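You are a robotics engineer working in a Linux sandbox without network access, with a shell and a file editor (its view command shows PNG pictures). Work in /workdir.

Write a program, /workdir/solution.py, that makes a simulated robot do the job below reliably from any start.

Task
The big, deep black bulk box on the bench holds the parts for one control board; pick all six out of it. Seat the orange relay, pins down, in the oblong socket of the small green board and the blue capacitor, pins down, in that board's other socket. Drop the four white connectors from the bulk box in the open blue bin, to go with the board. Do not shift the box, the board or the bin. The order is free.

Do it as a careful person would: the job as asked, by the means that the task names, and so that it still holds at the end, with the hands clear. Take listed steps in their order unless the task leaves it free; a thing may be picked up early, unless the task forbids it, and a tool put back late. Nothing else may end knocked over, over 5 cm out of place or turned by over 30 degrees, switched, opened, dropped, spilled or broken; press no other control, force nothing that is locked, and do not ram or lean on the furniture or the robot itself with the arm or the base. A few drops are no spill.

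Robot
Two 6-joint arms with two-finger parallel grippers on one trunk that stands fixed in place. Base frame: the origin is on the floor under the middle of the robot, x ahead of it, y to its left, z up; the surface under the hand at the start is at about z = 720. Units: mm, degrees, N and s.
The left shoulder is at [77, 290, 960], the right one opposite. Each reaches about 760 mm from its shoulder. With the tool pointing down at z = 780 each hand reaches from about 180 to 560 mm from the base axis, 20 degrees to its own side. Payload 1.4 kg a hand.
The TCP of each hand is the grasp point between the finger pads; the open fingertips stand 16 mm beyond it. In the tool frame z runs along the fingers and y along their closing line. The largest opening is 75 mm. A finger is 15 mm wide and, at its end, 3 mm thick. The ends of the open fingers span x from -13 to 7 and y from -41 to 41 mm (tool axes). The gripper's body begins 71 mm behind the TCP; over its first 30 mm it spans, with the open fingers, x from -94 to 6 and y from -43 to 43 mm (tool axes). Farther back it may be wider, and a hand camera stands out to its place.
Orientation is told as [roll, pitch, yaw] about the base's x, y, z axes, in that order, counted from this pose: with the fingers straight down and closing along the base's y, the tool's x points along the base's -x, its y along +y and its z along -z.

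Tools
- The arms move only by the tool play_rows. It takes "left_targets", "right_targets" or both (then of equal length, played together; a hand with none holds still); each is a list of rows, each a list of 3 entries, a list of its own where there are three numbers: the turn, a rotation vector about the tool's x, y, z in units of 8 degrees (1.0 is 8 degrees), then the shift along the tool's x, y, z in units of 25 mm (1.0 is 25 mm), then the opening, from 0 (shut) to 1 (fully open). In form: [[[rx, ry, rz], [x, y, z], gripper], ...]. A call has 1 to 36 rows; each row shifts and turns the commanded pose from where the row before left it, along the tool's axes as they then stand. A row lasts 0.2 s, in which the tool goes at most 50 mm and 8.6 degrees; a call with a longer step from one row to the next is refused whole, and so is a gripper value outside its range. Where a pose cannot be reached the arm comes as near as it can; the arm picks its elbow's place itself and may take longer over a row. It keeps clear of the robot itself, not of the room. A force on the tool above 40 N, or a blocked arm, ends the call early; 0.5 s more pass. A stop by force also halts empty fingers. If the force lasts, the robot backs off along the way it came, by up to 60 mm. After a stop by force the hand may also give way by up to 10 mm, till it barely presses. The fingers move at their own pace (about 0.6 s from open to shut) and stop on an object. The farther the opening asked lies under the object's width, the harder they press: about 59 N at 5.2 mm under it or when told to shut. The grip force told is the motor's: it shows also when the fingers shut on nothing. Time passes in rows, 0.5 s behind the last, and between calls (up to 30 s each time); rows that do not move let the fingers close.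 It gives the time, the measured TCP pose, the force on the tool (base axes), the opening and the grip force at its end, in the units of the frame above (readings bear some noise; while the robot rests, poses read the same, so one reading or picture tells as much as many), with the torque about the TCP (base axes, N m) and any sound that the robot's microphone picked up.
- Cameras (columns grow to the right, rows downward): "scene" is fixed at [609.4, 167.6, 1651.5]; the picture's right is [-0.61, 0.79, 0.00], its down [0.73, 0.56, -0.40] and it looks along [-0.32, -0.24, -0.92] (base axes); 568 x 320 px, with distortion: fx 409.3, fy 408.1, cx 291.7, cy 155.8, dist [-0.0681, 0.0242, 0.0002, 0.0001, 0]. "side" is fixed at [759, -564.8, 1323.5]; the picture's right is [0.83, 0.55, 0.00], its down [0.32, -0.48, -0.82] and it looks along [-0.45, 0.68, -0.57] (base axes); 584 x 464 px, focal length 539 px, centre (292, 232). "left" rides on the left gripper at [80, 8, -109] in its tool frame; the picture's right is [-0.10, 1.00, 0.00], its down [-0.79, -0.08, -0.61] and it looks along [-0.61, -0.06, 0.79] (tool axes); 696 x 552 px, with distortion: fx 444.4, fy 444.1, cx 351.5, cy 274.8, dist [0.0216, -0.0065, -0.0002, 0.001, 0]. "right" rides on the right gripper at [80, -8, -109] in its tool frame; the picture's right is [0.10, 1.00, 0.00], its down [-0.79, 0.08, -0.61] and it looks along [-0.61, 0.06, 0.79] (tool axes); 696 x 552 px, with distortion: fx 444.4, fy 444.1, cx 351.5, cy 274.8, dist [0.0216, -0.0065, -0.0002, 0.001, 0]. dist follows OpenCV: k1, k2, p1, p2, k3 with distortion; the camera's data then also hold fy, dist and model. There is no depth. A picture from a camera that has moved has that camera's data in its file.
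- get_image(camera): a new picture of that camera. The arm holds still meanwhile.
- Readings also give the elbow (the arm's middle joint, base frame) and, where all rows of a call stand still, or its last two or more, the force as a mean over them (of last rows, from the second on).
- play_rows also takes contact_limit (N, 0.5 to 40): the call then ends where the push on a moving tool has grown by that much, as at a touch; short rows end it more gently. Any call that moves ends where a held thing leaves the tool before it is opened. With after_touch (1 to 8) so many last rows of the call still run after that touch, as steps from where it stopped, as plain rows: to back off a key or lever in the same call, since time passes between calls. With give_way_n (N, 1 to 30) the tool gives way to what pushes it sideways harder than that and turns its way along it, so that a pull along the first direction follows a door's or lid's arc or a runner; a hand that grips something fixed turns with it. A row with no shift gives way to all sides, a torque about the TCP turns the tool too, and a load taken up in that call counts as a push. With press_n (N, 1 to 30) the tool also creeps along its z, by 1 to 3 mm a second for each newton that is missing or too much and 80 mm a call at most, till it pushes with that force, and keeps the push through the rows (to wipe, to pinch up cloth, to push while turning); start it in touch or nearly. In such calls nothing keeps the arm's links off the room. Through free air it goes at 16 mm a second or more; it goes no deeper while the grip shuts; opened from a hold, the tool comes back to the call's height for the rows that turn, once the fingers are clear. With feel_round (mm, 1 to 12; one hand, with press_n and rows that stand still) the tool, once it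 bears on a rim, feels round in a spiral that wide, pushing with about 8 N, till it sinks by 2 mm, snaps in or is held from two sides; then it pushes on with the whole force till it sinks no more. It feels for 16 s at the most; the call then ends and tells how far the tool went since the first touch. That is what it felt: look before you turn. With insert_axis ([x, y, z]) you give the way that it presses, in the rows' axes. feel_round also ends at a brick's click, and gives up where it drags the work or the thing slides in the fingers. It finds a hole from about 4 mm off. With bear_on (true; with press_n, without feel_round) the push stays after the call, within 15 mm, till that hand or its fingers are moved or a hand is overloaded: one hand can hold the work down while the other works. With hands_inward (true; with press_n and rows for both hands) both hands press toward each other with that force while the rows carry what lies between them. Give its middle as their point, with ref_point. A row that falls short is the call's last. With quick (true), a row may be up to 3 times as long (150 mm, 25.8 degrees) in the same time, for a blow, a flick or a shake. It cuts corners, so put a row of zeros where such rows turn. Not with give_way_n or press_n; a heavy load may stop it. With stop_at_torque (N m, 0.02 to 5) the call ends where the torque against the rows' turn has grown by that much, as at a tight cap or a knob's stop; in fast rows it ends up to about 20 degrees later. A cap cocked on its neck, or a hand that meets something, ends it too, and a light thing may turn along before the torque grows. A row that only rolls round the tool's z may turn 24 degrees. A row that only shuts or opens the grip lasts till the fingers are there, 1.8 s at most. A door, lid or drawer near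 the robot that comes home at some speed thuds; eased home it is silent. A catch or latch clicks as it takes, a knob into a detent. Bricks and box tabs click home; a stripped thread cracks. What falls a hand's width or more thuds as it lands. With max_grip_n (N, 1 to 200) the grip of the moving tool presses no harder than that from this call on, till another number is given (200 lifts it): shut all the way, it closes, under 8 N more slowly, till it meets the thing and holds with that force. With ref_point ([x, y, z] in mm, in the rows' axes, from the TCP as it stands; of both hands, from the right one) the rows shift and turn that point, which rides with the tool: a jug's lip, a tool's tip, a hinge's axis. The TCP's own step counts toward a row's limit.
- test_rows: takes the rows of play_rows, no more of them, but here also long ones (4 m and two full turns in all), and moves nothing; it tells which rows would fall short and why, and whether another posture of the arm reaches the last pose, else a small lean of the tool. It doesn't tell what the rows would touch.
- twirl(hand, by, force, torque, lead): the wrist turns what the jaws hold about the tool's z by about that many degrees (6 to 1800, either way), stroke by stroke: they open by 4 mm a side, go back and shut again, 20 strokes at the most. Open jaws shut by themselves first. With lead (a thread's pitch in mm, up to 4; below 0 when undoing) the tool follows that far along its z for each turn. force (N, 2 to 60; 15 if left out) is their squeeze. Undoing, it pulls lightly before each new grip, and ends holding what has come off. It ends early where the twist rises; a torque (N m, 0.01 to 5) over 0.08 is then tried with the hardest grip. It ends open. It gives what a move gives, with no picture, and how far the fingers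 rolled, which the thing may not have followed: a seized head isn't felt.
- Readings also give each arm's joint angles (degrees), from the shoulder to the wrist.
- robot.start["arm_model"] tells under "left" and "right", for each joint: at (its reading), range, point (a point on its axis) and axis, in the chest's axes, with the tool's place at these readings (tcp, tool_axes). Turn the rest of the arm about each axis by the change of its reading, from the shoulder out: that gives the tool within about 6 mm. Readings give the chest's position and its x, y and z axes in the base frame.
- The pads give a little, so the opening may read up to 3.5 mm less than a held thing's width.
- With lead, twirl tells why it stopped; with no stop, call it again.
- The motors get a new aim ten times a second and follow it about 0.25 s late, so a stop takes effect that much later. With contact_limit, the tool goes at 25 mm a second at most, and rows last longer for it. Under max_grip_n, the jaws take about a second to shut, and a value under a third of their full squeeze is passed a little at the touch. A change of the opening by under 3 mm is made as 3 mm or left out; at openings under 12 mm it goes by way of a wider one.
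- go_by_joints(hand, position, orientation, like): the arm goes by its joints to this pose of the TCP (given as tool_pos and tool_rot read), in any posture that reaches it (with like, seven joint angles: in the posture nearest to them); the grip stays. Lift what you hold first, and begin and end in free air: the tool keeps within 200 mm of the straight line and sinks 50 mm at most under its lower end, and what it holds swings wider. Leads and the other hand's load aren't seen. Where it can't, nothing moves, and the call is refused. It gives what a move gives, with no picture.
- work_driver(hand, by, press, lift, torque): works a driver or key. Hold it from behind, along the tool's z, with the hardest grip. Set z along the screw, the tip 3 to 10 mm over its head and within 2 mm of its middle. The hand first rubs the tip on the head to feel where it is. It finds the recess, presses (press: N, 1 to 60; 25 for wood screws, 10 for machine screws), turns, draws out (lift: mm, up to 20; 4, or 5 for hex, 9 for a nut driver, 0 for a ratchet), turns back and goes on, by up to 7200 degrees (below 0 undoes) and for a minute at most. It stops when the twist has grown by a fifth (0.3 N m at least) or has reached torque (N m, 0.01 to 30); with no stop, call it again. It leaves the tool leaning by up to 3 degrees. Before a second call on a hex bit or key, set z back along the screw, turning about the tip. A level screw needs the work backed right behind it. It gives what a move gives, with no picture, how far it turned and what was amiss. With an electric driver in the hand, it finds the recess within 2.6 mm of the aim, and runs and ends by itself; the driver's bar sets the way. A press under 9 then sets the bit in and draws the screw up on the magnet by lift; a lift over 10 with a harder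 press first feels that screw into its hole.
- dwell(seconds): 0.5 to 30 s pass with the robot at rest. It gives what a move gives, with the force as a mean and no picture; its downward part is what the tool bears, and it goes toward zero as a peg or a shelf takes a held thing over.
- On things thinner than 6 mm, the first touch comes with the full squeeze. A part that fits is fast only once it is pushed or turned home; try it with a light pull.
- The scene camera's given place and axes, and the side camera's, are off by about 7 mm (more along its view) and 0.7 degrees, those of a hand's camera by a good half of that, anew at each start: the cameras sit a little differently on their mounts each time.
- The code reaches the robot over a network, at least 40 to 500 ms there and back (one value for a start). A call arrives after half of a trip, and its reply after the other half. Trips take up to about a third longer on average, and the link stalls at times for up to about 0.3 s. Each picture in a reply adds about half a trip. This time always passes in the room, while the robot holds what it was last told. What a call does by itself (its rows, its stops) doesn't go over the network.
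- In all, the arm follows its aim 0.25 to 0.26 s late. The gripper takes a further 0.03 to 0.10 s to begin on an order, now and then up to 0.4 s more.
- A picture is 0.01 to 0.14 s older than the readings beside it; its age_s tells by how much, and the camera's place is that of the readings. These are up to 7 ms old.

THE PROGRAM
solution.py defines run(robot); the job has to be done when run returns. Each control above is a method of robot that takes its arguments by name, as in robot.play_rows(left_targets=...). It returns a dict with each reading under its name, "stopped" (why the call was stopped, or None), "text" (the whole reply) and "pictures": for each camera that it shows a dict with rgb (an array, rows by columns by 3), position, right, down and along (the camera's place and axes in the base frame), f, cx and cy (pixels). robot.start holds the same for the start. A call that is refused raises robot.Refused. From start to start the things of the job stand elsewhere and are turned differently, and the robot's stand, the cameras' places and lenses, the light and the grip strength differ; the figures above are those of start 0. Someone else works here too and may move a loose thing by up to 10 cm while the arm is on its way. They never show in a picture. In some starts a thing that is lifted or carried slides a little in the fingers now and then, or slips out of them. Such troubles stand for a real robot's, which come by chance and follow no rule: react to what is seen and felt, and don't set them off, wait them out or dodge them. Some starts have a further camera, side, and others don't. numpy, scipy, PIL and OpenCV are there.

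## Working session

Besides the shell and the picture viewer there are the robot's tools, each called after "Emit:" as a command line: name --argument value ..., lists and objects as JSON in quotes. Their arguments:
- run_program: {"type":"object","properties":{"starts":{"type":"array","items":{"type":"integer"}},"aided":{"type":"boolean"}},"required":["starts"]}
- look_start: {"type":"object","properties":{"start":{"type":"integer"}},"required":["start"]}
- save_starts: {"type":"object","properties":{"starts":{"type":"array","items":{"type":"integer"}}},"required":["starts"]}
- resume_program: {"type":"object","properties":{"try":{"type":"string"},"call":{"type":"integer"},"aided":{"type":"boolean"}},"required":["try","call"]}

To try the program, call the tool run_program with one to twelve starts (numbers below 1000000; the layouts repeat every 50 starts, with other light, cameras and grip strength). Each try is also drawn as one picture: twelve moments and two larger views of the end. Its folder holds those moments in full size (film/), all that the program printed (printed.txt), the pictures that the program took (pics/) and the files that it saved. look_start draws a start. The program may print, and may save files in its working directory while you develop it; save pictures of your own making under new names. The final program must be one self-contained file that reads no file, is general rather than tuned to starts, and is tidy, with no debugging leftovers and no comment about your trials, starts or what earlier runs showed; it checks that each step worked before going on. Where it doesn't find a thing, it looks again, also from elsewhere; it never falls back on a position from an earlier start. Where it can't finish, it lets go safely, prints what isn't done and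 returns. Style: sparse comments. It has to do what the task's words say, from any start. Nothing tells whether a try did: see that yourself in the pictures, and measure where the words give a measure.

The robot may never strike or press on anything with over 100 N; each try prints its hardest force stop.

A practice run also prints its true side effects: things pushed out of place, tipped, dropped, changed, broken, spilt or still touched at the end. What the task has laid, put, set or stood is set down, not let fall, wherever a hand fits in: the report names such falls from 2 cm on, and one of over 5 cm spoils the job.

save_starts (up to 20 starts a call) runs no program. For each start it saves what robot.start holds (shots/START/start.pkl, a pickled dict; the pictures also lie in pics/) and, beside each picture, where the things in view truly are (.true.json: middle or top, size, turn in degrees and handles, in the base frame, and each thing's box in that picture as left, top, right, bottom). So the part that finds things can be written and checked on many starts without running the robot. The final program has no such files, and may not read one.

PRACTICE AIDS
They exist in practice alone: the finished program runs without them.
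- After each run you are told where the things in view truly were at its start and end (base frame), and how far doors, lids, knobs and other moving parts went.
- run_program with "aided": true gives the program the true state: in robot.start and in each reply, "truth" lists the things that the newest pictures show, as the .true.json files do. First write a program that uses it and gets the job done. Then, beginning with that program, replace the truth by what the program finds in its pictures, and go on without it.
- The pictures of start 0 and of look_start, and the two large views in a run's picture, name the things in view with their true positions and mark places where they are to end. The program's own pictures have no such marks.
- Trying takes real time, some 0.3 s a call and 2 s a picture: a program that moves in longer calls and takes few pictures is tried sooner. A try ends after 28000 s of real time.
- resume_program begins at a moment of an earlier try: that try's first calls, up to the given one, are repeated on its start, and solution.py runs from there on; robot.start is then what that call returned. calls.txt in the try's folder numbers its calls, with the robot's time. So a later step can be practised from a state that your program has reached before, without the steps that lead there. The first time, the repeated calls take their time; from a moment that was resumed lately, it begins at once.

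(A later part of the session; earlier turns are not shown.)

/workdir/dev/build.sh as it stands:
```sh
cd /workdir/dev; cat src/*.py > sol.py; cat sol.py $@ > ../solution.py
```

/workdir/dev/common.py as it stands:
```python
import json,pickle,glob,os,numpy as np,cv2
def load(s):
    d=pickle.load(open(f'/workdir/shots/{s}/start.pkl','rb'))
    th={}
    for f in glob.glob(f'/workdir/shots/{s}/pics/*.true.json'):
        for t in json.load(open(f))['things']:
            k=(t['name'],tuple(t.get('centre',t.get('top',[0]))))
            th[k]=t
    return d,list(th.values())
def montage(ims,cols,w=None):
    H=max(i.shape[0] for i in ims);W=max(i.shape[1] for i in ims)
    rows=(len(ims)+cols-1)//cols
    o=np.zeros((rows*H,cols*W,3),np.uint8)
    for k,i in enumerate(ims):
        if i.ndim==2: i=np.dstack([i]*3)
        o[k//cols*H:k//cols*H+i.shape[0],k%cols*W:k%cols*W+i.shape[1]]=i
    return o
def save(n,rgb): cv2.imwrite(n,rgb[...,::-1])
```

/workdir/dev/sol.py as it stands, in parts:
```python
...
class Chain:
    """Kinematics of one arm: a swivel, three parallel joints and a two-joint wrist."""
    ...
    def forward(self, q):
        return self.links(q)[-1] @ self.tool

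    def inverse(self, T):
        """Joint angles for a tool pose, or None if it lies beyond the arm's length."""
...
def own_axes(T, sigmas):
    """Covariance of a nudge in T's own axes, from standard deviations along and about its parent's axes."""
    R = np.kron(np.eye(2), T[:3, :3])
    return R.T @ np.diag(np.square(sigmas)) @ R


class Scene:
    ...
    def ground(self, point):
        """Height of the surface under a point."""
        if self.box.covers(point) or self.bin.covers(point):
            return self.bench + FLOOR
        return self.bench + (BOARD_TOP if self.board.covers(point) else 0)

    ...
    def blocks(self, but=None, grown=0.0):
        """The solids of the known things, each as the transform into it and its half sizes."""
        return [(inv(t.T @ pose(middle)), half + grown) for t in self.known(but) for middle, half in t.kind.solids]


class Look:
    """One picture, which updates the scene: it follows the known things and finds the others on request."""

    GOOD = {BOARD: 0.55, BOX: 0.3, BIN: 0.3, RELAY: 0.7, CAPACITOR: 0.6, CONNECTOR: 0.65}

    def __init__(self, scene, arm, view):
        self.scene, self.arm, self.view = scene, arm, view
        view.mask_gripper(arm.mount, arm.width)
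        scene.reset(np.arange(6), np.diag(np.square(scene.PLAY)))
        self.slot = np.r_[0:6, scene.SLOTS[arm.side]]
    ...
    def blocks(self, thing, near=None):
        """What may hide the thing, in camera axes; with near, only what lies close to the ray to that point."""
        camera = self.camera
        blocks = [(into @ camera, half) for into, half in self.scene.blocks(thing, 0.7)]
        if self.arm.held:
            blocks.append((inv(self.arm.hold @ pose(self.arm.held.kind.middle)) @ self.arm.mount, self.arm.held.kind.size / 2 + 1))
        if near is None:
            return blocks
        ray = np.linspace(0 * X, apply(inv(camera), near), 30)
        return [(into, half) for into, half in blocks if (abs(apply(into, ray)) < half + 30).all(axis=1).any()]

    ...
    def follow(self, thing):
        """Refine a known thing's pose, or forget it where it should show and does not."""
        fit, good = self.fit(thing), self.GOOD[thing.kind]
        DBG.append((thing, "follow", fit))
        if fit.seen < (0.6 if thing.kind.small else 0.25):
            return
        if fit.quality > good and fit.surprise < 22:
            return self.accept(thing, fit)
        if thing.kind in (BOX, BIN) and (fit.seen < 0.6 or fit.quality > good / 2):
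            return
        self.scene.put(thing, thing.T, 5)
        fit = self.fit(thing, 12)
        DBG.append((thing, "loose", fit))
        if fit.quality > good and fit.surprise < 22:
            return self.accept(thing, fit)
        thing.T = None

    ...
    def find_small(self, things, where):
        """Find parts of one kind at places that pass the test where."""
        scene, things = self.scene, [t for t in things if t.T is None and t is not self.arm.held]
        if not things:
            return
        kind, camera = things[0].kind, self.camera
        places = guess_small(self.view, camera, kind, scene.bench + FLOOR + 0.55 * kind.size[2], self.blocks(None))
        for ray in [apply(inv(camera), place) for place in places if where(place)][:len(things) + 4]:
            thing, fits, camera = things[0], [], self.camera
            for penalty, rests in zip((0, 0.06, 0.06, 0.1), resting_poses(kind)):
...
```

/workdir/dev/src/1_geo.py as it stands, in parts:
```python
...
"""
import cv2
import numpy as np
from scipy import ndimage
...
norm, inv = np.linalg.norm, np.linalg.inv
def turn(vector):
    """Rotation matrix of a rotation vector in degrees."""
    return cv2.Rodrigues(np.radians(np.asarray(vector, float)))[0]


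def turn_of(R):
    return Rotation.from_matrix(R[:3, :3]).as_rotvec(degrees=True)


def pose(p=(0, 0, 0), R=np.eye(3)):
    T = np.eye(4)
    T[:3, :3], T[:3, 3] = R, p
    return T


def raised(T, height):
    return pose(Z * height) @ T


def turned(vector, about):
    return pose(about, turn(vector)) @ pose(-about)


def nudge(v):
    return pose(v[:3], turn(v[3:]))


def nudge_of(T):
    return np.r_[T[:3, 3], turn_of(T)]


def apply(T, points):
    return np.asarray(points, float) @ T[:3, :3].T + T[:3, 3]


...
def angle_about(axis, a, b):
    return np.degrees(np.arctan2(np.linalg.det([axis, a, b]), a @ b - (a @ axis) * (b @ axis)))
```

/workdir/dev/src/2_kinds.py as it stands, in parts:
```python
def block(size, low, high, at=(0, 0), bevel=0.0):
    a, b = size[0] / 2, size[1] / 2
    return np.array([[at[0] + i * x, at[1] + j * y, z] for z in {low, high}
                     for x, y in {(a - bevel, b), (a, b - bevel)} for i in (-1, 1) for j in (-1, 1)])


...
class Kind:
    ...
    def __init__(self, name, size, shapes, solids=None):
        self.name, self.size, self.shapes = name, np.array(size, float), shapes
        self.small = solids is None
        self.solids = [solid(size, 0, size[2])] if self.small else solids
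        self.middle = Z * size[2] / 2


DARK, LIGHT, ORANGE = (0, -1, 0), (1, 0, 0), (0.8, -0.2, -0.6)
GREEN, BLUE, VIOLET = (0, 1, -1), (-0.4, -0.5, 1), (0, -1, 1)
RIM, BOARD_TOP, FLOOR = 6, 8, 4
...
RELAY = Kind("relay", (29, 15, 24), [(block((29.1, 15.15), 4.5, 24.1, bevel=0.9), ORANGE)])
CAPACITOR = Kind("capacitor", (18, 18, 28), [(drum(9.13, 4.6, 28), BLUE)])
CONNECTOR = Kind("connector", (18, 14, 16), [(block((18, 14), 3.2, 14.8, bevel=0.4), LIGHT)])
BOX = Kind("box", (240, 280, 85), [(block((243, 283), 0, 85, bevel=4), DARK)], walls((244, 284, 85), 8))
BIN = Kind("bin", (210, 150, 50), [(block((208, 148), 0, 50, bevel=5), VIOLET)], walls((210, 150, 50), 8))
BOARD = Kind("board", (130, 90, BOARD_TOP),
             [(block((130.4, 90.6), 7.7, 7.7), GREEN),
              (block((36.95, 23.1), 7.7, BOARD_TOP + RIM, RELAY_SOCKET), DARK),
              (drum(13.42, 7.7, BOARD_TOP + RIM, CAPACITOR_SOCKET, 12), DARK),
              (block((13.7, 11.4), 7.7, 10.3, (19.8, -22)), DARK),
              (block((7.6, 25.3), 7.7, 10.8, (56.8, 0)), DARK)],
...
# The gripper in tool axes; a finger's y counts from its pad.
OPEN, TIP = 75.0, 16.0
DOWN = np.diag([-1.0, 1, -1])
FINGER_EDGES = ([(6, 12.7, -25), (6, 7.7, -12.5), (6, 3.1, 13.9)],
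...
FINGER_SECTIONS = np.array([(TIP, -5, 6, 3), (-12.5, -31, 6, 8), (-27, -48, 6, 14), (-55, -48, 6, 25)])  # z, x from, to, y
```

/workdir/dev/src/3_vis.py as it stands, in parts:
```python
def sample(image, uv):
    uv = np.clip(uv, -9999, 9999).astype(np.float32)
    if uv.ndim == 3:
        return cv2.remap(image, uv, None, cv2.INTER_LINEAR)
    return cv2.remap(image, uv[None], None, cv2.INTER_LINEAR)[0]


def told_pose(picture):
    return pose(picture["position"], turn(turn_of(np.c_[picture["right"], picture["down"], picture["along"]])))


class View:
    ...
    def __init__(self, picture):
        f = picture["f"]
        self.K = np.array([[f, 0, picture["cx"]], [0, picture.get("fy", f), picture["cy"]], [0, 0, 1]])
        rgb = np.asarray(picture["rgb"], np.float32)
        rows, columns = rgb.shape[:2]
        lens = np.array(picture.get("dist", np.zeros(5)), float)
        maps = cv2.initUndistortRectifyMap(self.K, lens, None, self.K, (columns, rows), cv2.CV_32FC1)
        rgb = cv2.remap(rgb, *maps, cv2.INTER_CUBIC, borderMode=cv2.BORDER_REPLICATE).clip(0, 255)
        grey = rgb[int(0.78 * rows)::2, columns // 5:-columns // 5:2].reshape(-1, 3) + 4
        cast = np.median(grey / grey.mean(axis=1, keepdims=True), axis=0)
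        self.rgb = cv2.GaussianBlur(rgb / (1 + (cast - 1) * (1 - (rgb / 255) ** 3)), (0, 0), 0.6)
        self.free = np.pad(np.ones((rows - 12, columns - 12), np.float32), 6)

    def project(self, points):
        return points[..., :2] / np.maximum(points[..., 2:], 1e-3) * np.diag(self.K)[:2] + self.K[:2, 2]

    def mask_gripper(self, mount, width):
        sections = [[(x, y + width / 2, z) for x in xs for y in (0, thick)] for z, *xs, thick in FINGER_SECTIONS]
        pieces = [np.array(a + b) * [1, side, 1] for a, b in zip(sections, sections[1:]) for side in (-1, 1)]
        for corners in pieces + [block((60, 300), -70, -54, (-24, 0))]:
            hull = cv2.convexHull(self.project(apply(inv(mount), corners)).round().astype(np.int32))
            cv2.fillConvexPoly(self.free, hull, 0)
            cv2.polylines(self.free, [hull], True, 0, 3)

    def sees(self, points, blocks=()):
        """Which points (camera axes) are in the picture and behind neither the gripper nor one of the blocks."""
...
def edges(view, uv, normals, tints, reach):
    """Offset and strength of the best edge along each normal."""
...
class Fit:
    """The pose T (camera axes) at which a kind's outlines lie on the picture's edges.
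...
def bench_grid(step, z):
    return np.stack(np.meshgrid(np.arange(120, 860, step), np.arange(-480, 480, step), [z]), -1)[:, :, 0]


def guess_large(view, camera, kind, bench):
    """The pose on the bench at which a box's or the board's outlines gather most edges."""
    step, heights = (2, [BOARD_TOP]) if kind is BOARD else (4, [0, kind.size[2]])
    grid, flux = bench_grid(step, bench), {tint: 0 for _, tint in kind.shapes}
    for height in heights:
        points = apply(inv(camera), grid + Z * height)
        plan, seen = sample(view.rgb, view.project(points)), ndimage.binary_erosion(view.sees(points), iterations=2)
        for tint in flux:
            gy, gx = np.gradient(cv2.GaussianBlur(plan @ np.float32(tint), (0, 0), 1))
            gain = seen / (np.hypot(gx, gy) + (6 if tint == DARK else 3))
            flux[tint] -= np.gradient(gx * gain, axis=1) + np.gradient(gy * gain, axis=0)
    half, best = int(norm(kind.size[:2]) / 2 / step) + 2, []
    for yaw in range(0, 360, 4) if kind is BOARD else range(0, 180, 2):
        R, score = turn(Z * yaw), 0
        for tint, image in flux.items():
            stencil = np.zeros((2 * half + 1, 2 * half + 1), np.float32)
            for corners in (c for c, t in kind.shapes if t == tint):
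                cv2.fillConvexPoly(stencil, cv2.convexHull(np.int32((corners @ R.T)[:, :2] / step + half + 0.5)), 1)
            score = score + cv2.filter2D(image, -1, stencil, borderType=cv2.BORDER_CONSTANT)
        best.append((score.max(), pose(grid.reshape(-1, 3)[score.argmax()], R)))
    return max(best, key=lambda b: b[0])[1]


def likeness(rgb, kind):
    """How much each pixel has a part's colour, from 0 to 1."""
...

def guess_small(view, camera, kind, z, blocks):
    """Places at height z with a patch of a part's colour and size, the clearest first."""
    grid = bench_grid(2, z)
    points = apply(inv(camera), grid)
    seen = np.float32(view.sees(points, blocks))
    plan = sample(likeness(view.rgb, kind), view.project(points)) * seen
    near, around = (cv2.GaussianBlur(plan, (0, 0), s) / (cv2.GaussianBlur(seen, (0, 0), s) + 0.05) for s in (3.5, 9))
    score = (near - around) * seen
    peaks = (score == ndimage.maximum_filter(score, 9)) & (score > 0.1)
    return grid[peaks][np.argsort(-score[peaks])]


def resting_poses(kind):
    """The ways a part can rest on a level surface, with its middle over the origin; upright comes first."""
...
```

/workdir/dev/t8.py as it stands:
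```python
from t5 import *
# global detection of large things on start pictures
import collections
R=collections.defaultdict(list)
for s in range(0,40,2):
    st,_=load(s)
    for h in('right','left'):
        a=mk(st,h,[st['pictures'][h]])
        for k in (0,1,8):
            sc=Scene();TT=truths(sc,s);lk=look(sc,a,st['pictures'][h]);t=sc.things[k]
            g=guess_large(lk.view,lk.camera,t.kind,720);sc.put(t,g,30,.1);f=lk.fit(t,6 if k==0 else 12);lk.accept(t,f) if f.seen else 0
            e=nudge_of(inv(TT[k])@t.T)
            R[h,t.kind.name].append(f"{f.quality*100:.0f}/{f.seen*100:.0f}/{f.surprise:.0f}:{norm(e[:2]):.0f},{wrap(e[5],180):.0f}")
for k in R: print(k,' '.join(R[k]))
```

View /tmp/a.png

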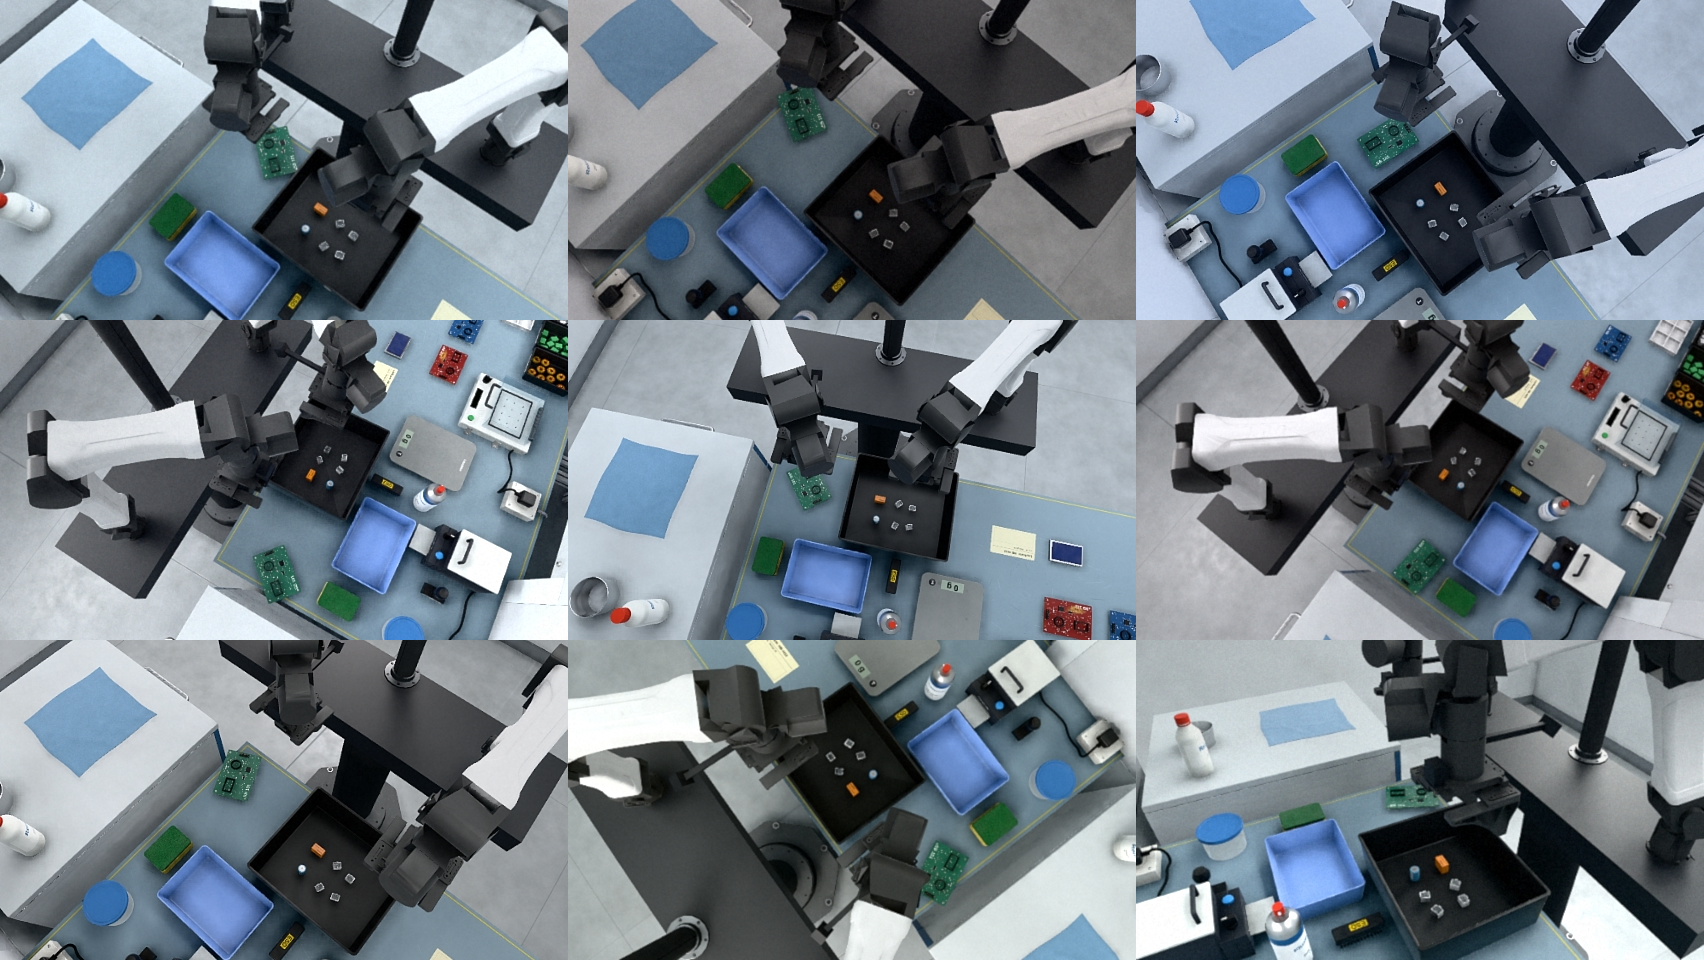

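View /tmp/b.png

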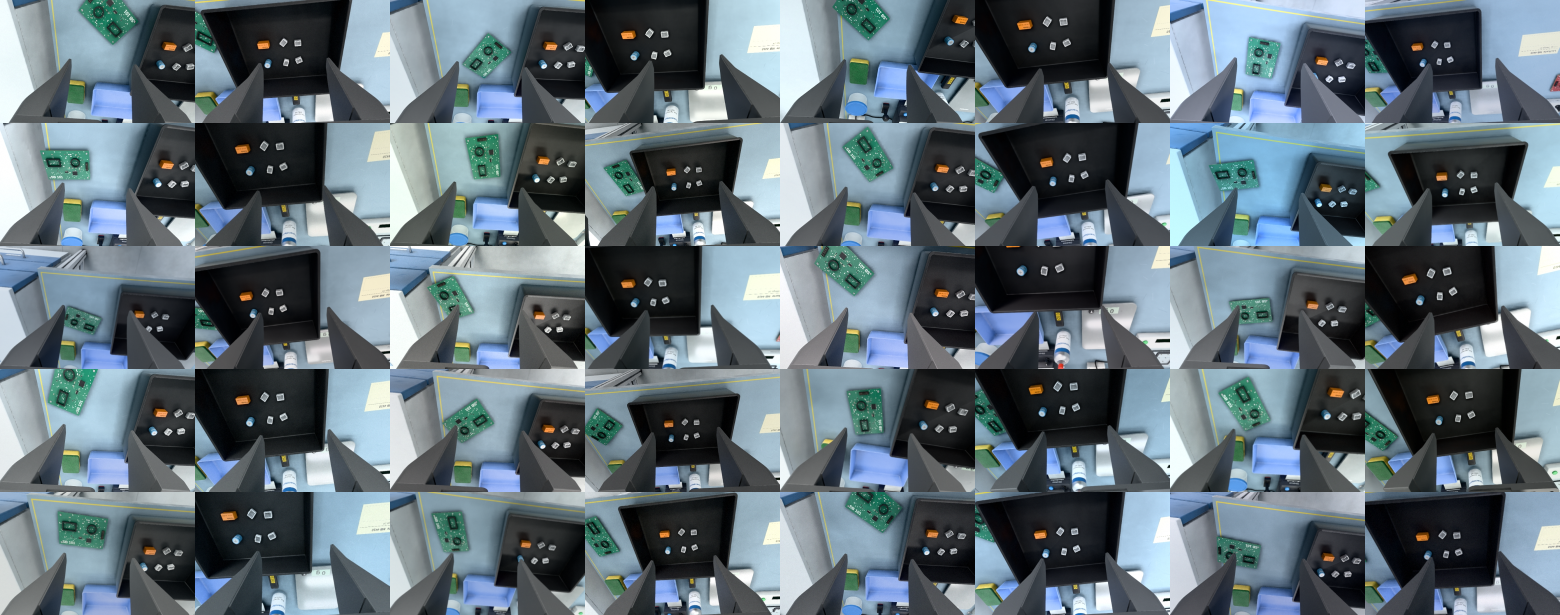

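```bash
cd /workdir/dev; python - <<'E'
p='src/3_vis.py';s=open(p).read()
a=s.index('def guess_large');b=s.index('def guess_small')
s=s[:a]+'''def likeness(view, kind):
    """How much each pixel has a thing's colour, from 0 to about 1."""
    hue, saturation, value = cv2.split(cv2.cvtColor(view.rgb, cv2.COLOR_RGB2HSV))
    if kind is BOX:
        return np.clip(2 - 3 * value / np.percentile(value[view.free > 0], 85), 0, 1)
    if kind is CONNECTOR:
        return np.clip(view.rgb.min(axis=2) / 120 * (1 - 1.5 * saturation), 0, 2)
    tone, least = {RELAY: (27, 0.25), CAPACITOR: (203, 0.3), BIN: (234, 0.1)}[kind]
    return (np.clip((22 - abs(hue - tone)) / 8, 0, 1) * np.clip(1.3 * (saturation / least - 1), 0, 1)
            * np.clip(value / 30 - 1.3, 0, 1))


def guess_board(view, camera, bench):
    """The pose on the bench at which the board's outlines gather most edges."""
    grid, flux, best = bench_grid(2, bench), {}, []
    points = apply(inv(camera), grid + Z * BOARD_TOP)
    plan, seen = sample(view.rgb, view.project(points)), ndimage.binary_erosion(view.sees(points), iterations=2)
    for tint, grain in ((GREEN, 3), (DARK, 6)):
        gy, gx = np.gradient(cv2.GaussianBlur(plan @ np.float32(tint), (0, 0), 1))
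        gain = seen / (np.hypot(gx, gy) + grain)
        flux[tint] = -np.gradient(gx * gain, axis=1) - np.gradient(gy * gain, axis=0)
    for yaw in range(0, 360, 4):
        R, stencils = turn(Z * yaw), {tint: np.zeros((85, 85), np.float32) for tint in flux}
        for corners, tint in BOARD.shapes:
            fill(stencils[tint], (corners @ R.T)[:, :2] / 2 + 42, 1)
        score = sum(cv2.filter2D(flux[tint], -1, stencils[tint], borderType=cv2.BORDER_CONSTANT) for tint in flux)
        best.append((score.max(), pose(grid.reshape(-1, 3)[score.argmax()], R)))
    return max(best, key=lambda b: b[0])[1]


def guess_container(view, camera, kind, bench, blocks):
    """The pose on the bench at which the box's or the bin's silhouette covers most of its colour."""
    like = (2 * likeness(view, kind) - 1) * view.free
    for into, half in blocks:
        fill(like, view.project(apply(inv(into), block(2 * half, -half[2], half[2]))), 0)
    grid, coarse = bench_grid(8, bench), cv2.blur(like, (5, 5))[::4, ::4]
    plan = sample(like.clip(0), view.project(apply(inv(camera), grid + kind.middle)))
    best = pose(grid.reshape(-1, 3)[cv2.GaussianBlur(plan, (0, 0), 6).argmax()])

    def covered(T):
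        return np.sum(coarse * fill(0 * coarse, view.project(apply(inv(camera) @ T, kind.corners)) / 4, 1))

    for step, angle in ((24, 15), (6, 2.5), (2, 0.7)):
        shifts = [pose((i * step, j * step, 0)) for i in range(-5, 6) for j in range(-5, 6)]
        turns = [best @ pose(R=turn(Z * i * angle)) for i in range(-6, 6)]
        best = max((shift @ T for shift in shifts for T in turns), key=covered)
    return best


'''+s[b:]
s=s.replace('''def told_pose''','''def fill(image, uv, value):
    return cv2.fillConvexPoly(image, cv2.convexHull(np.clip(uv, -9999, 9999).round().astype(np.int32)), value)


def told_pose''')
s=s.replace('''            hull = cv2.convexHull(self.project(apply(inv(mount), corners)).round().astype(np.int32))
            cv2.fillConvexPoly(self.free, hull, 0)
            cv2.polylines(self.free, [hull], True, 0, 3)
''','''            fill(self.free, self.project(apply(inv(mount), corners)), 0)
        self.free = cv2.erode(self.free, np.ones((5, 5)))
''').replace("(rows - 12, columns - 12), np.float32), 6)","(rows - 8, columns - 8), np.float32), 4)")
open(p,'w').write(s)
p='src/2_kinds.py';s=open(p).read()
s=s.replace("        self.middle = Z * size[2] / 2","        self.middle, self.corners = Z * size[2] / 2, block(size, 0, size[2])")
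open(p,'w').write(s)
E
bash build.sh
sed -i 's/for k in (0,1,8)/for k in (1,8)/; s/g=guess_large(lk.view,lk.camera,t.kind,720)/sc.box.T=TT[1] if k==8 else None;g=guess_container(lk.view,lk.camera,t.kind,720,lk.blocks(t))/' t8.py; time python t8.py
```

```text
('right', 'box') 67/36/2:15,0 58/42/2:11,2 34/24/0:42,87 20/39/0:25,4 71/26/2:30,-2 72/32/2:19,-0 70/42/4:5,0 80/44/3:22,-2 86/55/2:32,2 39/33/6:62,-85 68/26/0:33,-89 67/42/1:32,-1 68/24/1:74,90 58/36/1:51,-90 59/30/1:18,85 56/24/1:36,-1 16/40/0:13,7 44/64/3:14,0 69/30/0:63,-88 67/40/2:11,-1
('right', 'bin') 81/30/1:8,-0 66/46/1:38,-88 59/58/2:15,-3 74/29/1:17,-6 64/38/0:33,1 47/63/0:18,1 88/60/6:21,0 83/34/0:9,-3 74/22/1:22,2 70/22/3:46,5 79/32/0:37,-89 72/22/1:13,-1 79/30/1:11,1 90/29/9:61,-4 80/38/0:26,-5 44/66/1:24,1 80/30/0:11,2 83/78/11:40,-0 55/50/1:31,3 73/30/0:6,-2
('left', 'box') 72/66/6:15,-1 93/42/1:10,-2 97/40/1:2,1 58/84/1:10,-0 68/38/0:14,1 63/80/5:32,1 87/49/9:15,4 64/78/5:16,-3 27/77/0:5,5 70/41/2:36,-2 78/32/0:23,-4 91/42/5:11,7 95/46/2:4,0 68/76/1:10,-1 59/43/2:49,-2 96/48/1:7,3 93/35/0:5,-1 69/77/1:6,0 73/61/8:20,1 69/65/3:8,-2
('left', 'bin') 69/22/1:29,-1 74/18/1:52,88 31/48/6:47,-84 40/27/3:49,-82 34/44/3:42,-83 92/10/0:40,-89 47/38/14:14,9 0/0/0:47,-2 50/20/5:25,2 45/24/0:10,-89 28/30/0:7,-87 50/38/2:40,8 72/28/1:62,-87 0/0/0:25,0 40/28/3:62,-86 75/32/1:26,3 0/0/0:44,85 72/43/2:33,-0 75/27/2:24,1 43/26/4:51,-84
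real	0m58.402s
user	0m58.114s
sys	0m4.336s
```

```bash
cd /workdir/dev; python - <<'E'
from sol import *
from common import *
st,_=load(0)
for h in('left','right'):
    c=Chain(st['arm_model'][h],np.array([0,0,960.]));print(c.at,c.range.tolist());print(c.axis.round(2).tolist());print(c.point.round(0).tolist())
print([k for k in st])
E
head -c 1500 ../runs/004_start1/printed.txt; tail -5 ../runs/007_start1/calls.txt | cut -c1-200; ls ../runs/007_start1 ../runs/007_start1/pics | head -20
```

```text
[29.78 13.19 93.9  72.48 90.01 29.57] [[-148.0, 173.0], [-88.0, 118.0], [2.0, 175.0], [-88.0, 88.0], [2.0, 178.0], [-118.0, 118.0]]
[[0.0, 0.0, -1.0], [0.5, 0.87, 0.0], [0.5, 0.87, 0.0], [0.5, 0.87, 0.0], [0.87, -0.5, 0.01], [-0.01, 0.0, 1.0]]
[[60.0, 300.0, 919.0], [77.0, 290.0, 960.0], [130.0, 260.0, 1217.0], [348.0, 135.0, 1202.0], [383.0, 115.0, 1129.0], [349.0, 135.0, 1093.0]]
[30.34 14.43 91.41 72.82 90.16 30.27] [[-148.0, 173.0], [-88.0, 118.0], [2.0, 175.0], [-88.0, 88.0], [2.0, 178.0], [-118.0, 118.0]]
[[0.0, 0.0, 1.0], [-0.51, 0.86, 0.0], [-0.51, 0.86, 0.0], [-0.51, 0.86, 0.0], [-0.86, -0.5, -0.02], [0.02, 0.01, -1.0]]
[[60.0, -300.0, 919.0], [77.0, -290.0, 960.0], [134.0, -257.0, 1216.0], [352.0, -129.0, 1206.0], [387.0, -108.0, 1134.0], [354.0, -128.0, 1097.0]]
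['stopped', 'text', 'time', 'left_tool_pos', 'left_tool_rot', 'left_ft_force', 'left_torque', 'left_gripper_width', 'left_gripper_force', 'left_joint angles', 'left_elbow', 'right_tool_pos', 'right_tool_rot', 'right_ft_force', 'right_torque', 'right_gripper_width', 'right_gripper_force', 'right_joint angles', 'right_elbow', 'chest position', 'chest axes', 'pictures', 'arm_model']
none [-0.94 -0.32  0.73] [ 1.54  1.38  2.51] [ 0.03 -0.36  0.44 -0.18  0.08  0.04] [ 0.20  0.60  0.43  0.32  0.34  0.34]
1.5x8 [-0.97 -0.10 -0.80] [ 0.85  0.28  1.01] [ 0.04  0.04  0.18 -0.07  0.01 -0.02] [ 0.06  0.14  0.21  0.16  0.04  0.07]
Traceback (most recent call last):
  File "solution.py", line 114, in run
    A=play(line(q)+d+[q,q]);E.append(A[:3,3]-c.forward(q)[:3,3]);F.append(c.inverse(A)-q)
  File "solution.py", line 100, in play
    r=robot.play_rows(right_targets=rows)
Refused: row 4 steps farther than a row can; nothing moved
65 125.0 s play_rows
66 125.1 s get_image
67 128.0 s play_rows
68 128.1 s get_image
69 128.2 s get_image
../runs/007_start1:
calls.txt
film
film.png
log.pkl
pics
printed.txt
solution.py

../runs/007_start1/pics:
000_left.json
000_left.png
000_right.json
000_right.png
000_scene.json
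000_scene.png
000_side.json
000_side.png
002_left.json
002_left.png
```

```bash
cd /workdir/dev; sed -i 's/likeness(view.rgb, kind)/likeness(view, kind)/' src/3_vis.py
cat > src/5_scene.py <<'E'
class Thing:
    """T is its pose while that is known; fresh tells that the newest picture showed it."""

    def __init__(self, kind, slot):
        self.kind, self.slot = kind, slot
        self.T, self.hint, self.fresh = None, None, False

    @property
    def middle(self):
        return apply(self.T, self.kind.middle)

    def covers(self, point, margin=0.0):
        return self.T is not None and (abs(apply(inv(self.T), point)[:2]) < self.kind.size[:2] / 2 + margin).all()

    def forget(self):
        if self.T is not None:
            self.T, self.hint, self.fresh = None, self.middle, False


def own_axes(T, sigmas):
    """Covariance of a nudge in T's own axes, from standard deviations along and about its parent's axes."""
    R = np.kron(np.eye(2), T[:3, :3])
    return R.T @ np.diag(np.square(sigmas)) @ R


class Scene:
    """What one arm knows: a Kalman filter over its reading errors, the bench's height and the things' poses."""

    PLAY, OFFSET, SAG, TWIST, BENCH = np.r_[0:6], np.r_[6:12], np.r_[12:16], np.r_[16:19], 19
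    SIGMAS = np.r_[0.8, 0.8, 0.8, 0.2, 0.2, 0.2, 1, 2.5, 2.5, 2.5, 1.5, 1.5, 0.4, 0.4, 0.8, 0.8, 0.25, 0.25, 0.25, 3]
    KINDS = [BOARD, RELAY, CAPACITOR] + [CONNECTOR] * 4 + [BOX, BIN]

    def __init__(self, chain, mount):
        self.chain, self.mount = chain, mount
        self.things = [Thing(kind, np.r_[20:26] + 6 * i) for i, kind in enumerate(self.KINDS)]
        self.board, *self.parts, self.box, self.bin = self.things
        self.P = np.diag(np.pad(self.SIGMAS, (0, 6 * len(self.things))) ** 2)
        self.x = np.zeros(len(self.P))
        self.x[self.SAG], self.x[self.BENCH] = (0.5, 0, 0.6, 1.2), 720

    @property
    def bench(self):
        return self.x[self.BENCH]

    def known(self, but=None):
        return [t for t in self.things if t.T is not None and t is not but]

    def errors(self, q, x):
        """By how much the joints truly stand off their readings q."""
        chain, links = self.chain, self.chain.links(q)
        weight_at = apply(links[-1] @ chain.tool, (-44, 0, -110))
        levers = [np.linalg.det([links[j][:3, :3] @ chain.axis[j], weight_at - apply(links[j], chain.point[j]), -Z])
                  for j in range(1, 5)]
        return x[self.OFFSET] + np.r_[0, x[self.SAG] * levers / 100, 0]

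    def tool(self, q, change=0.0):
        x = self.x + change
        return self.chain.forward(q + self.errors(q, x)) @ nudge(x[self.PLAY]) @ turned(x[self.TWIST], Z * TIP)

    def joints(self, T, rounds=3):
        """The readings at which the tool truly has the pose T, or None beyond the arm's length."""
        q = true = self.chain.inverse(T @ inv(nudge(self.x[self.PLAY]) @ turned(self.x[self.TWIST], Z * TIP)))
        for _ in range(0 if true is None else rounds):
            q = true - self.errors(q, self.x)
        return q

    def ground(self, point):
        """Height of the surface under a point."""
        if self.box.covers(point) or self.bin.covers(point):
            return self.bench + FLOOR
        return self.bench + (BOARD_TOP if self.board.covers(point) else 0)

    def loosen(self, slot, spread, keep=0.0):
        self.x[slot] *= keep
        self.P[slot] *= keep
        self.P[:, slot] *= keep
        self.P[np.ix_(slot, slot)] += (1 - keep ** 2) * spread

    def put(self, thing, T, shift=15.0, lift=0.3):
        thing.T = T
        self.loosen(thing.slot, own_axes(T, [shift, shift, lift, lift, lift, 10]))

    def blocks(self, but=None, grown=0.0):
        """The solids of the known things, each as the transform into it and its half sizes."""
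        return [(inv(t.T @ pose(middle)), half + grown) for t in self.known(but) for middle, half in t.kind.solids]


class Look:
    """One picture, which updates the scene: it follows the known things and finds the others on request."""

    GOOD = {BOARD: 0.6, BOX: 0.35, BIN: 0.35, RELAY: 0.7, CAPACITOR: 0.65, CONNECTOR: 0.65}

    def __init__(self, scene, view, q, travel, shields=()):
        self.scene, self.view, self.q, self.shields = scene, view, q, list(shields)
        scene.loosen(scene.PLAY, np.diag(scene.SIGMAS[:6] ** 2), 0.97 * np.exp(-travel / 40))
        tool = scene.tool(q)
        self.sways = [tool @ inv(scene.tool(q, 0.01 * unit)) for unit in np.eye(len(scene.x))[:scene.BENCH]]
        for thing in scene.known():
            thing.fresh = False
            self.follow(thing)

    @property
    def camera(self):
        return self.scene.tool(self.q) @ self.scene.mount

    def blocks(self, thing, near=None):
        """What may hide the thing, in camera axes; with near, only what lies close to the ray to that point."""
        camera = self.camera
        blocks = [(into @ camera, half) for into, half in self.scene.blocks(thing, 0.7)] + self.shields
        if near is None:
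            return blocks
        ray = np.linspace(0 * X, apply(inv(camera), near), 30)
        return [(into, half) for into, half in blocks if (abs(apply(into, ray)) < half + 30).all(axis=1).any()]

    def sensitivity(self, thing):
        """How the thing's pose before the camera depends on the filter's state, and its covariance."""
        H = np.zeros((6, len(self.scene.x)))
        H[:, :Scene.BENCH] = np.array([nudge_of(inv(thing.T) @ sway @ thing.T) for sway in self.sways]).T / 0.01
        H[:, thing.slot], H[:3, Scene.BENCH] = np.eye(6), thing.T[2, :3]
        blur = [3, 3, 3, 1, 1, 1] if thing.kind in (BOX, BIN) else [0.1] * 6
        return H, H @ self.scene.P @ H.T + np.diag(np.square(blur))

    def fit(self, thing, reach=0):
        guess, spread = inv(self.camera) @ thing.T, self.sensitivity(thing)[1]
        reach = reach or 4 + 2 * np.sqrt(np.trace(spread[:3, :3])) * self.view.K[0, 0] / max(guess[2, 3], 100)
        reaches = [r for r in (24, 12, 6, 4, 3, 2, 2) if r < 1.5 * reach]
        blocks = self.blocks(thing, thing.middle if thing.kind.small else None)
        return Fit(self.view, thing.kind, guess, spread, reaches, blocks)

    def accept(self, thing, fit, extra=0.0):
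        """Take a fit into the filter if it is good."""
        if fit.quality < self.GOOD[thing.kind] + extra or fit.surprise > 25:
            return False
        scene = self.scene
        H, spread = self.sensitivity(thing)
        PH = scene.P @ H.T
        change = PH @ np.linalg.solve(spread, fit.moved)
        scene.P -= PH @ fit.info @ inv(np.eye(6) + spread @ fit.info) @ PH.T
        scene.P = (scene.P + scene.P.T) / 2
        scene.x += change
        for other in scene.known():
            other.T = raised(other.T, change[scene.BENCH]) @ nudge(change[other.slot])
        thing.fresh = True
        return True

    def follow(self, thing):
        """Refine a known thing's pose, or forget it where it should show and does not."""
        fit = self.fit(thing)
        if fit.seen < (0.55 if thing.kind.small else 0.25) or self.accept(thing, fit):
            return
        if thing.kind in (BOX, BIN) and (fit.seen < 0.6 or fit.quality > 0.15):
            return
        self.scene.put(thing, thing.T, 5)
        if not self.accept(thing, self.fit(thing, 12)):
            thing.forget()

    def find_large(self, thing):
        """Find the board, box or bin; where too little of it shows, only note its likely place."""
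        scene = self.scene
        if thing.kind is BOARD:
            guess = guess_board(self.view, self.camera, scene.bench)
        else:
            guess = guess_container(self.view, self.camera, thing.kind, scene.bench, self.blocks(thing))
        scene.put(thing, guess, 30, 0.1)
        fit = self.fit(thing, 6 if thing.kind is BOARD else 12)
        if fit.seen < 0.55 or not self.accept(thing, fit, 0.1):
            thing.T = None
            if fit.quality > self.GOOD[thing.kind]:
                thing.hint = guess[:3, 3]

    def find_small(self, things, where):
        """Find parts of one kind at places that pass the test where."""
        scene, kind, camera = self.scene, things[0].kind, self.camera
        places = guess_small(self.view, camera, kind, scene.bench + FLOOR + 0.55 * kind.size[2], self.blocks(None))
        for ray in [apply(inv(camera), place) for place in places if where(place)][:len(things) + 3]:
            thing, fits, camera = things[0], [], self.camera
            for penalty, rests in zip((0, 0.08, 0.08), resting_poses(kind)):
                eye, way = camera[:3, 3], camera[:3, :3] @ ray
                ground = scene.ground(eye + way)
                place = eye + way * (ground + apply(rests[0], kind.middle)[2] + 1 - eye[2]) / way[2]
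                scene.put(thing, pose((*place[:2], ground)))
                level, blocks = self.sensitivity(thing)[1], self.blocks(thing, place)
                for rest in rests:
                    R = np.kron(np.eye(2), rest[:3, :3])
                    fit = Fit(self.view, kind, inv(camera) @ thing.T @ rest, R.T @ level @ R, (12, 6, 3, 2), blocks)
                    fits.append((fit.quality - penalty - 0.004 * fit.surprise, fit.T, thing.T @ rest))
            _, T, rest = max(fits, key=lambda f: f[0])
            T = camera @ T
            scene.put(thing, pose((*T[:2, 3], rest[2, 3]), turn(Z * turn_of(T @ inv(rest))[2]) @ rest[:3, :3]), 30)
            fit = self.fit(thing, 6)
            crowded = any(t.kind.small and norm(t.middle - thing.middle) < 12 for t in scene.known(thing))
            if fit.seen < 0.6 or crowded or not self.accept(thing, fit, 0.05):
                thing.T = None
            things = [t for t in things if t.T is None]
            if not things:
                return


E
cat > src/6_arm.py <<'E'
class Setback(Exception):
    """A step did not work out."""


class Arm:
    """Moves one arm along paths of joint readings, making up for the joints' friction and droop."""

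    FRICTION = np.array([0.25, 0.65, 0.5, 0.3, 0.35, 0.42])

    def __init__(self, robot, side):
        self.robot, self.side, start = robot, side, robot.start
        self.chain = Chain(start["arm_model"][side], np.array(start["chest position"], float))
        self.read(start)
        self.goal, self.aim, self.opening = self.q, self.chain.forward(self.q), OPEN
        self.lead, self.droop = np.zeros(6), np.zeros(6)
        self.rest = np.r_[-10, self.q[1:5], 0]

    def read(self, reply):
        position, angles, self.width = (reply[f"{self.side}_{key}"] for key in ("tool_pos", "tool_rot", "gripper_width"))
        self.q = self.chain.inverse(pose(position, Rotation.from_euler("xyz", angles, degrees=True).as_matrix() @ DOWN))

    def rows_to(self, T):
        rows = []
        while True:
            step = nudge_of(inv(self.aim) @ T)
            parts = np.ceil(max(norm(step[:3]) / 48, norm(step[3:]) / 8.2, 1))
            rows.append([(step[3:] / parts / 8).tolist(), (step[:3] / parts / 25).tolist(), self.opening / OPEN])
            self.aim = self.aim @ nudge(step / parts)
            if parts == 1:
                return rows

    def play(self, path, learn=0.7):
        """Follow the path; learn is the share of the last stop's error that is taken as droop on the way."""
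        rows, correction = [], learn * (self.goal - self.q) / len(path)
        for q in path:
            self.lead = np.clip(self.lead + 5 * (q - self.goal), -self.FRICTION, self.FRICTION)
            self.goal, self.droop = q, self.droop + correction
            rows += self.rows_to(self.chain.forward(q + self.droop + self.lead))
        rows += self.rows_to(self.aim)
        for first in range(0, len(rows), 36):
            reply = self.robot.play_rows(**{f"{self.side}_targets": rows[first:first + 36]})
            self.read(reply)
            if reply["stopped"]:
                self.goal, self.aim, self.lead, self.droop = self.q, self.chain.forward(self.q), 0 * self.q, 0 * self.q
                raise Setback(reply["stopped"])

    def grip(self, opening):
        self.opening = float(min(opening, OPEN))
        self.play([self.goal] * 3, learn=0)


def eased(count):
    return (1 - np.cos(np.linspace(0, np.pi, int(count) + 1)[1:, None])) / 2


E
cat > src/7_plan.py <<'E'
@functools.lru_cache
def gripper_points(opening):
    """Points along the gripper's edges, and the room to keep around each."""
    finger = [[(x, y + opening / 2, z) for x, y in ((a, 0), (a, thick), (b, thick), (b, 0))]
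              for z, a, b, thick in [*FINGER_SECTIONS[:3], (-27, -87, 6, 14), (-55, -87, 6, 25)]]
    body = [[(-94, -y, z), (-94, y, z), (6, y, z), (6, -y, z)] for z, y in ((-71, 45), (-100, 60), (-190, 45))]
    camera = [[(x, -y, -122 - z), (x, y, -122 - z), (x, y, z - 122), (x, -y, z - 122)]
              for x, y, z in ((6, 15, 8), (76, 15, 8), (76, 28, 20), (116, 28, 20))]
    lines = []
    for rings in (np.array(finger), np.array(finger) * [1, -1, 1], np.array(body), np.array(camera)):
        pairs = np.concatenate([np.stack([rings, np.roll(rings, 1, axis=1)], 2), np.stack([rings[1:], rings[:-1]], 2)])
        lines += [np.linspace(a, b, int(norm(a - b) / (6 + norm(a + b) / 20)) + 2) for a, b in pairs.reshape(-1, 2, 3)]
    points = np.unique(np.concatenate(lines).round(1), axis=0)
    return points, np.minimum(1 + 0.08 * norm(points - PINCH, axis=1), 8)


def tip_height(tool):
    return apply(tool, block((12, 20), TIP, TIP))[:, 2].min()


def grasps(kind, T):
    """The ways to pinch a resting part: the tool's pose, and the part's width between the pads."""
    if kind is not CAPACITOR:
        sides = [(s * T[:3, i], kind.size[i]) for i in (0, 1) for s in (-1, 1) if abs(T[2, i]) < 0.7]
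    elif abs(T[2, 2]) < 0.7:
        sides = [(s * np.cross(Z, T[:3, 2]), kind.size[0]) for s in (-1, 1)]
    else:
        sides = [(turn(Z * yaw) @ X, kind.size[0]) for yaw in range(0, 360, 15)]
    heights = apply(T, kind.corners)[:, 2]
    for across, width in sides:
        for lean in (0, 8, 16, 24, 34, 45, -10, -22):
            R = turn(Z * angle_about(Z, Y, across)) @ turn(-Y * lean) @ DOWN
            tool = pose(apply(T, kind.middle), R) @ pose(-PINCH)
            yield raised(tool, max(heights.max() - 12.5, heights.min() + 4) - tip_height(tool)), width


class Planner:
    """Weighs tool poses by reach, room and sight. The tool goes to and from each straight from above."""

    def __init__(self, scene, but=None):
        self.scene = scene
        floor = inv(pose((500, 0, scene.bench - 50))), np.array([900, 900, 50])
        trunk = inv(pose((30, 0, 800))), np.array([100, 450, 105])
        self.into, self.half = map(np.array, zip(floor, trunk, *scene.blocks(but)))

    def room(self, points):
        local = points @ self.into[:, :3, :3].transpose(0, 2, 1) + self.into[:, None, :3, 3]
        return norm((abs(local) - self.half[:, None]).clip(0), axis=2).min(axis=0)

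    def strain(self, tool, bend=30):
        """A cost that grows towards the joints' limits and a stretched elbow."""
        q = self.scene.joints(tool, 1)
        if q is None:
            return np.inf
        spare = np.r_[q - self.scene.chain.range[:, 0] - 4, self.scene.chain.range[:, 1] - q - 4, q[2] - bend]
        return np.exp(-spare / 5).sum() if spare.min() > 0 else np.inf

    def above(self, tool):
        return raised(tool, max(self.scene.bench + CARRY - tool[2, 3], 0))

    def cost(self, tool, opening):
        cost = self.strain(tool) + 10 * (1 + tool[2, 2])
        if cost == np.inf:
            return cost
        points, margins = gripper_points(opening)
        room = (self.room(apply(tool, points)) - margins).min()
        if room < 0:
            return np.inf
        hidden = self.room(apply(tool, np.linspace(self.scene.mount[:3, 3], PINCH, 40)[:30])).min() < 5
        return cost + np.exp(-room / 3) + 2 * hidden + self.strain(self.above(tool), 18)

    def cheapest(self, options, opening, limit=np.inf):
        """The best of the tool poses, each given with a cost of its own, and its whole cost."""
        best = None
        for extra, tool in sorted(options, key=lambda o: o[0] + 10 * o[1][2, 2]):
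            if extra + 10 * (1 + tool[2, 2]) >= limit - 0.2:
                break
            cost = extra + self.cost(tool, opening)
            if cost < limit:
                best, limit = tool, cost
        return best, np.inf if best is None else limit

    def transfer(self, kind, T, releases, limit=np.inf):
        """The best grasp of a part at T, in the part's axes, for one of the releases that suit that hold."""
        best = None
        costs = [(self.cost(tool, width + GAP), tool, width) for tool, width in grasps(kind, T)]
        for cost, tool, width in sorted(costs, key=lambda c: c[0]):
            if cost < limit:
                cost += self.cheapest(releases(inv(tool) @ T), width + GAP, limit - cost)[1]
                if cost < limit:
                    best, limit = (inv(T) @ tool, width), cost
        return best, np.inf if best is None else limit


E
cat >> src/2_kinds.py <<'E'
E
python - <<'E'
p='/workdir/dev/src/2_kinds.py';s=open(p).read()
s=s.replace("OPEN, TIP = 75.0, 16.0\n","OPEN, TIP, PINCH = 75.0, 16.0, np.array([-1.0, 0, 10])\nGAP, CARRY = 17, 140  # opening beyond a part's width; height of the tool over the bench on its way\n").rstrip()+"\n\n\n"
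open(p,'w').write(s)
p='/workdir/dev/src/1_geo.py';s=open(p).read()
s=s.replace("import cv2\n","import functools\n\nimport cv2\n")
open(p,'w').write(s)
E
```

```text
(no output)
```

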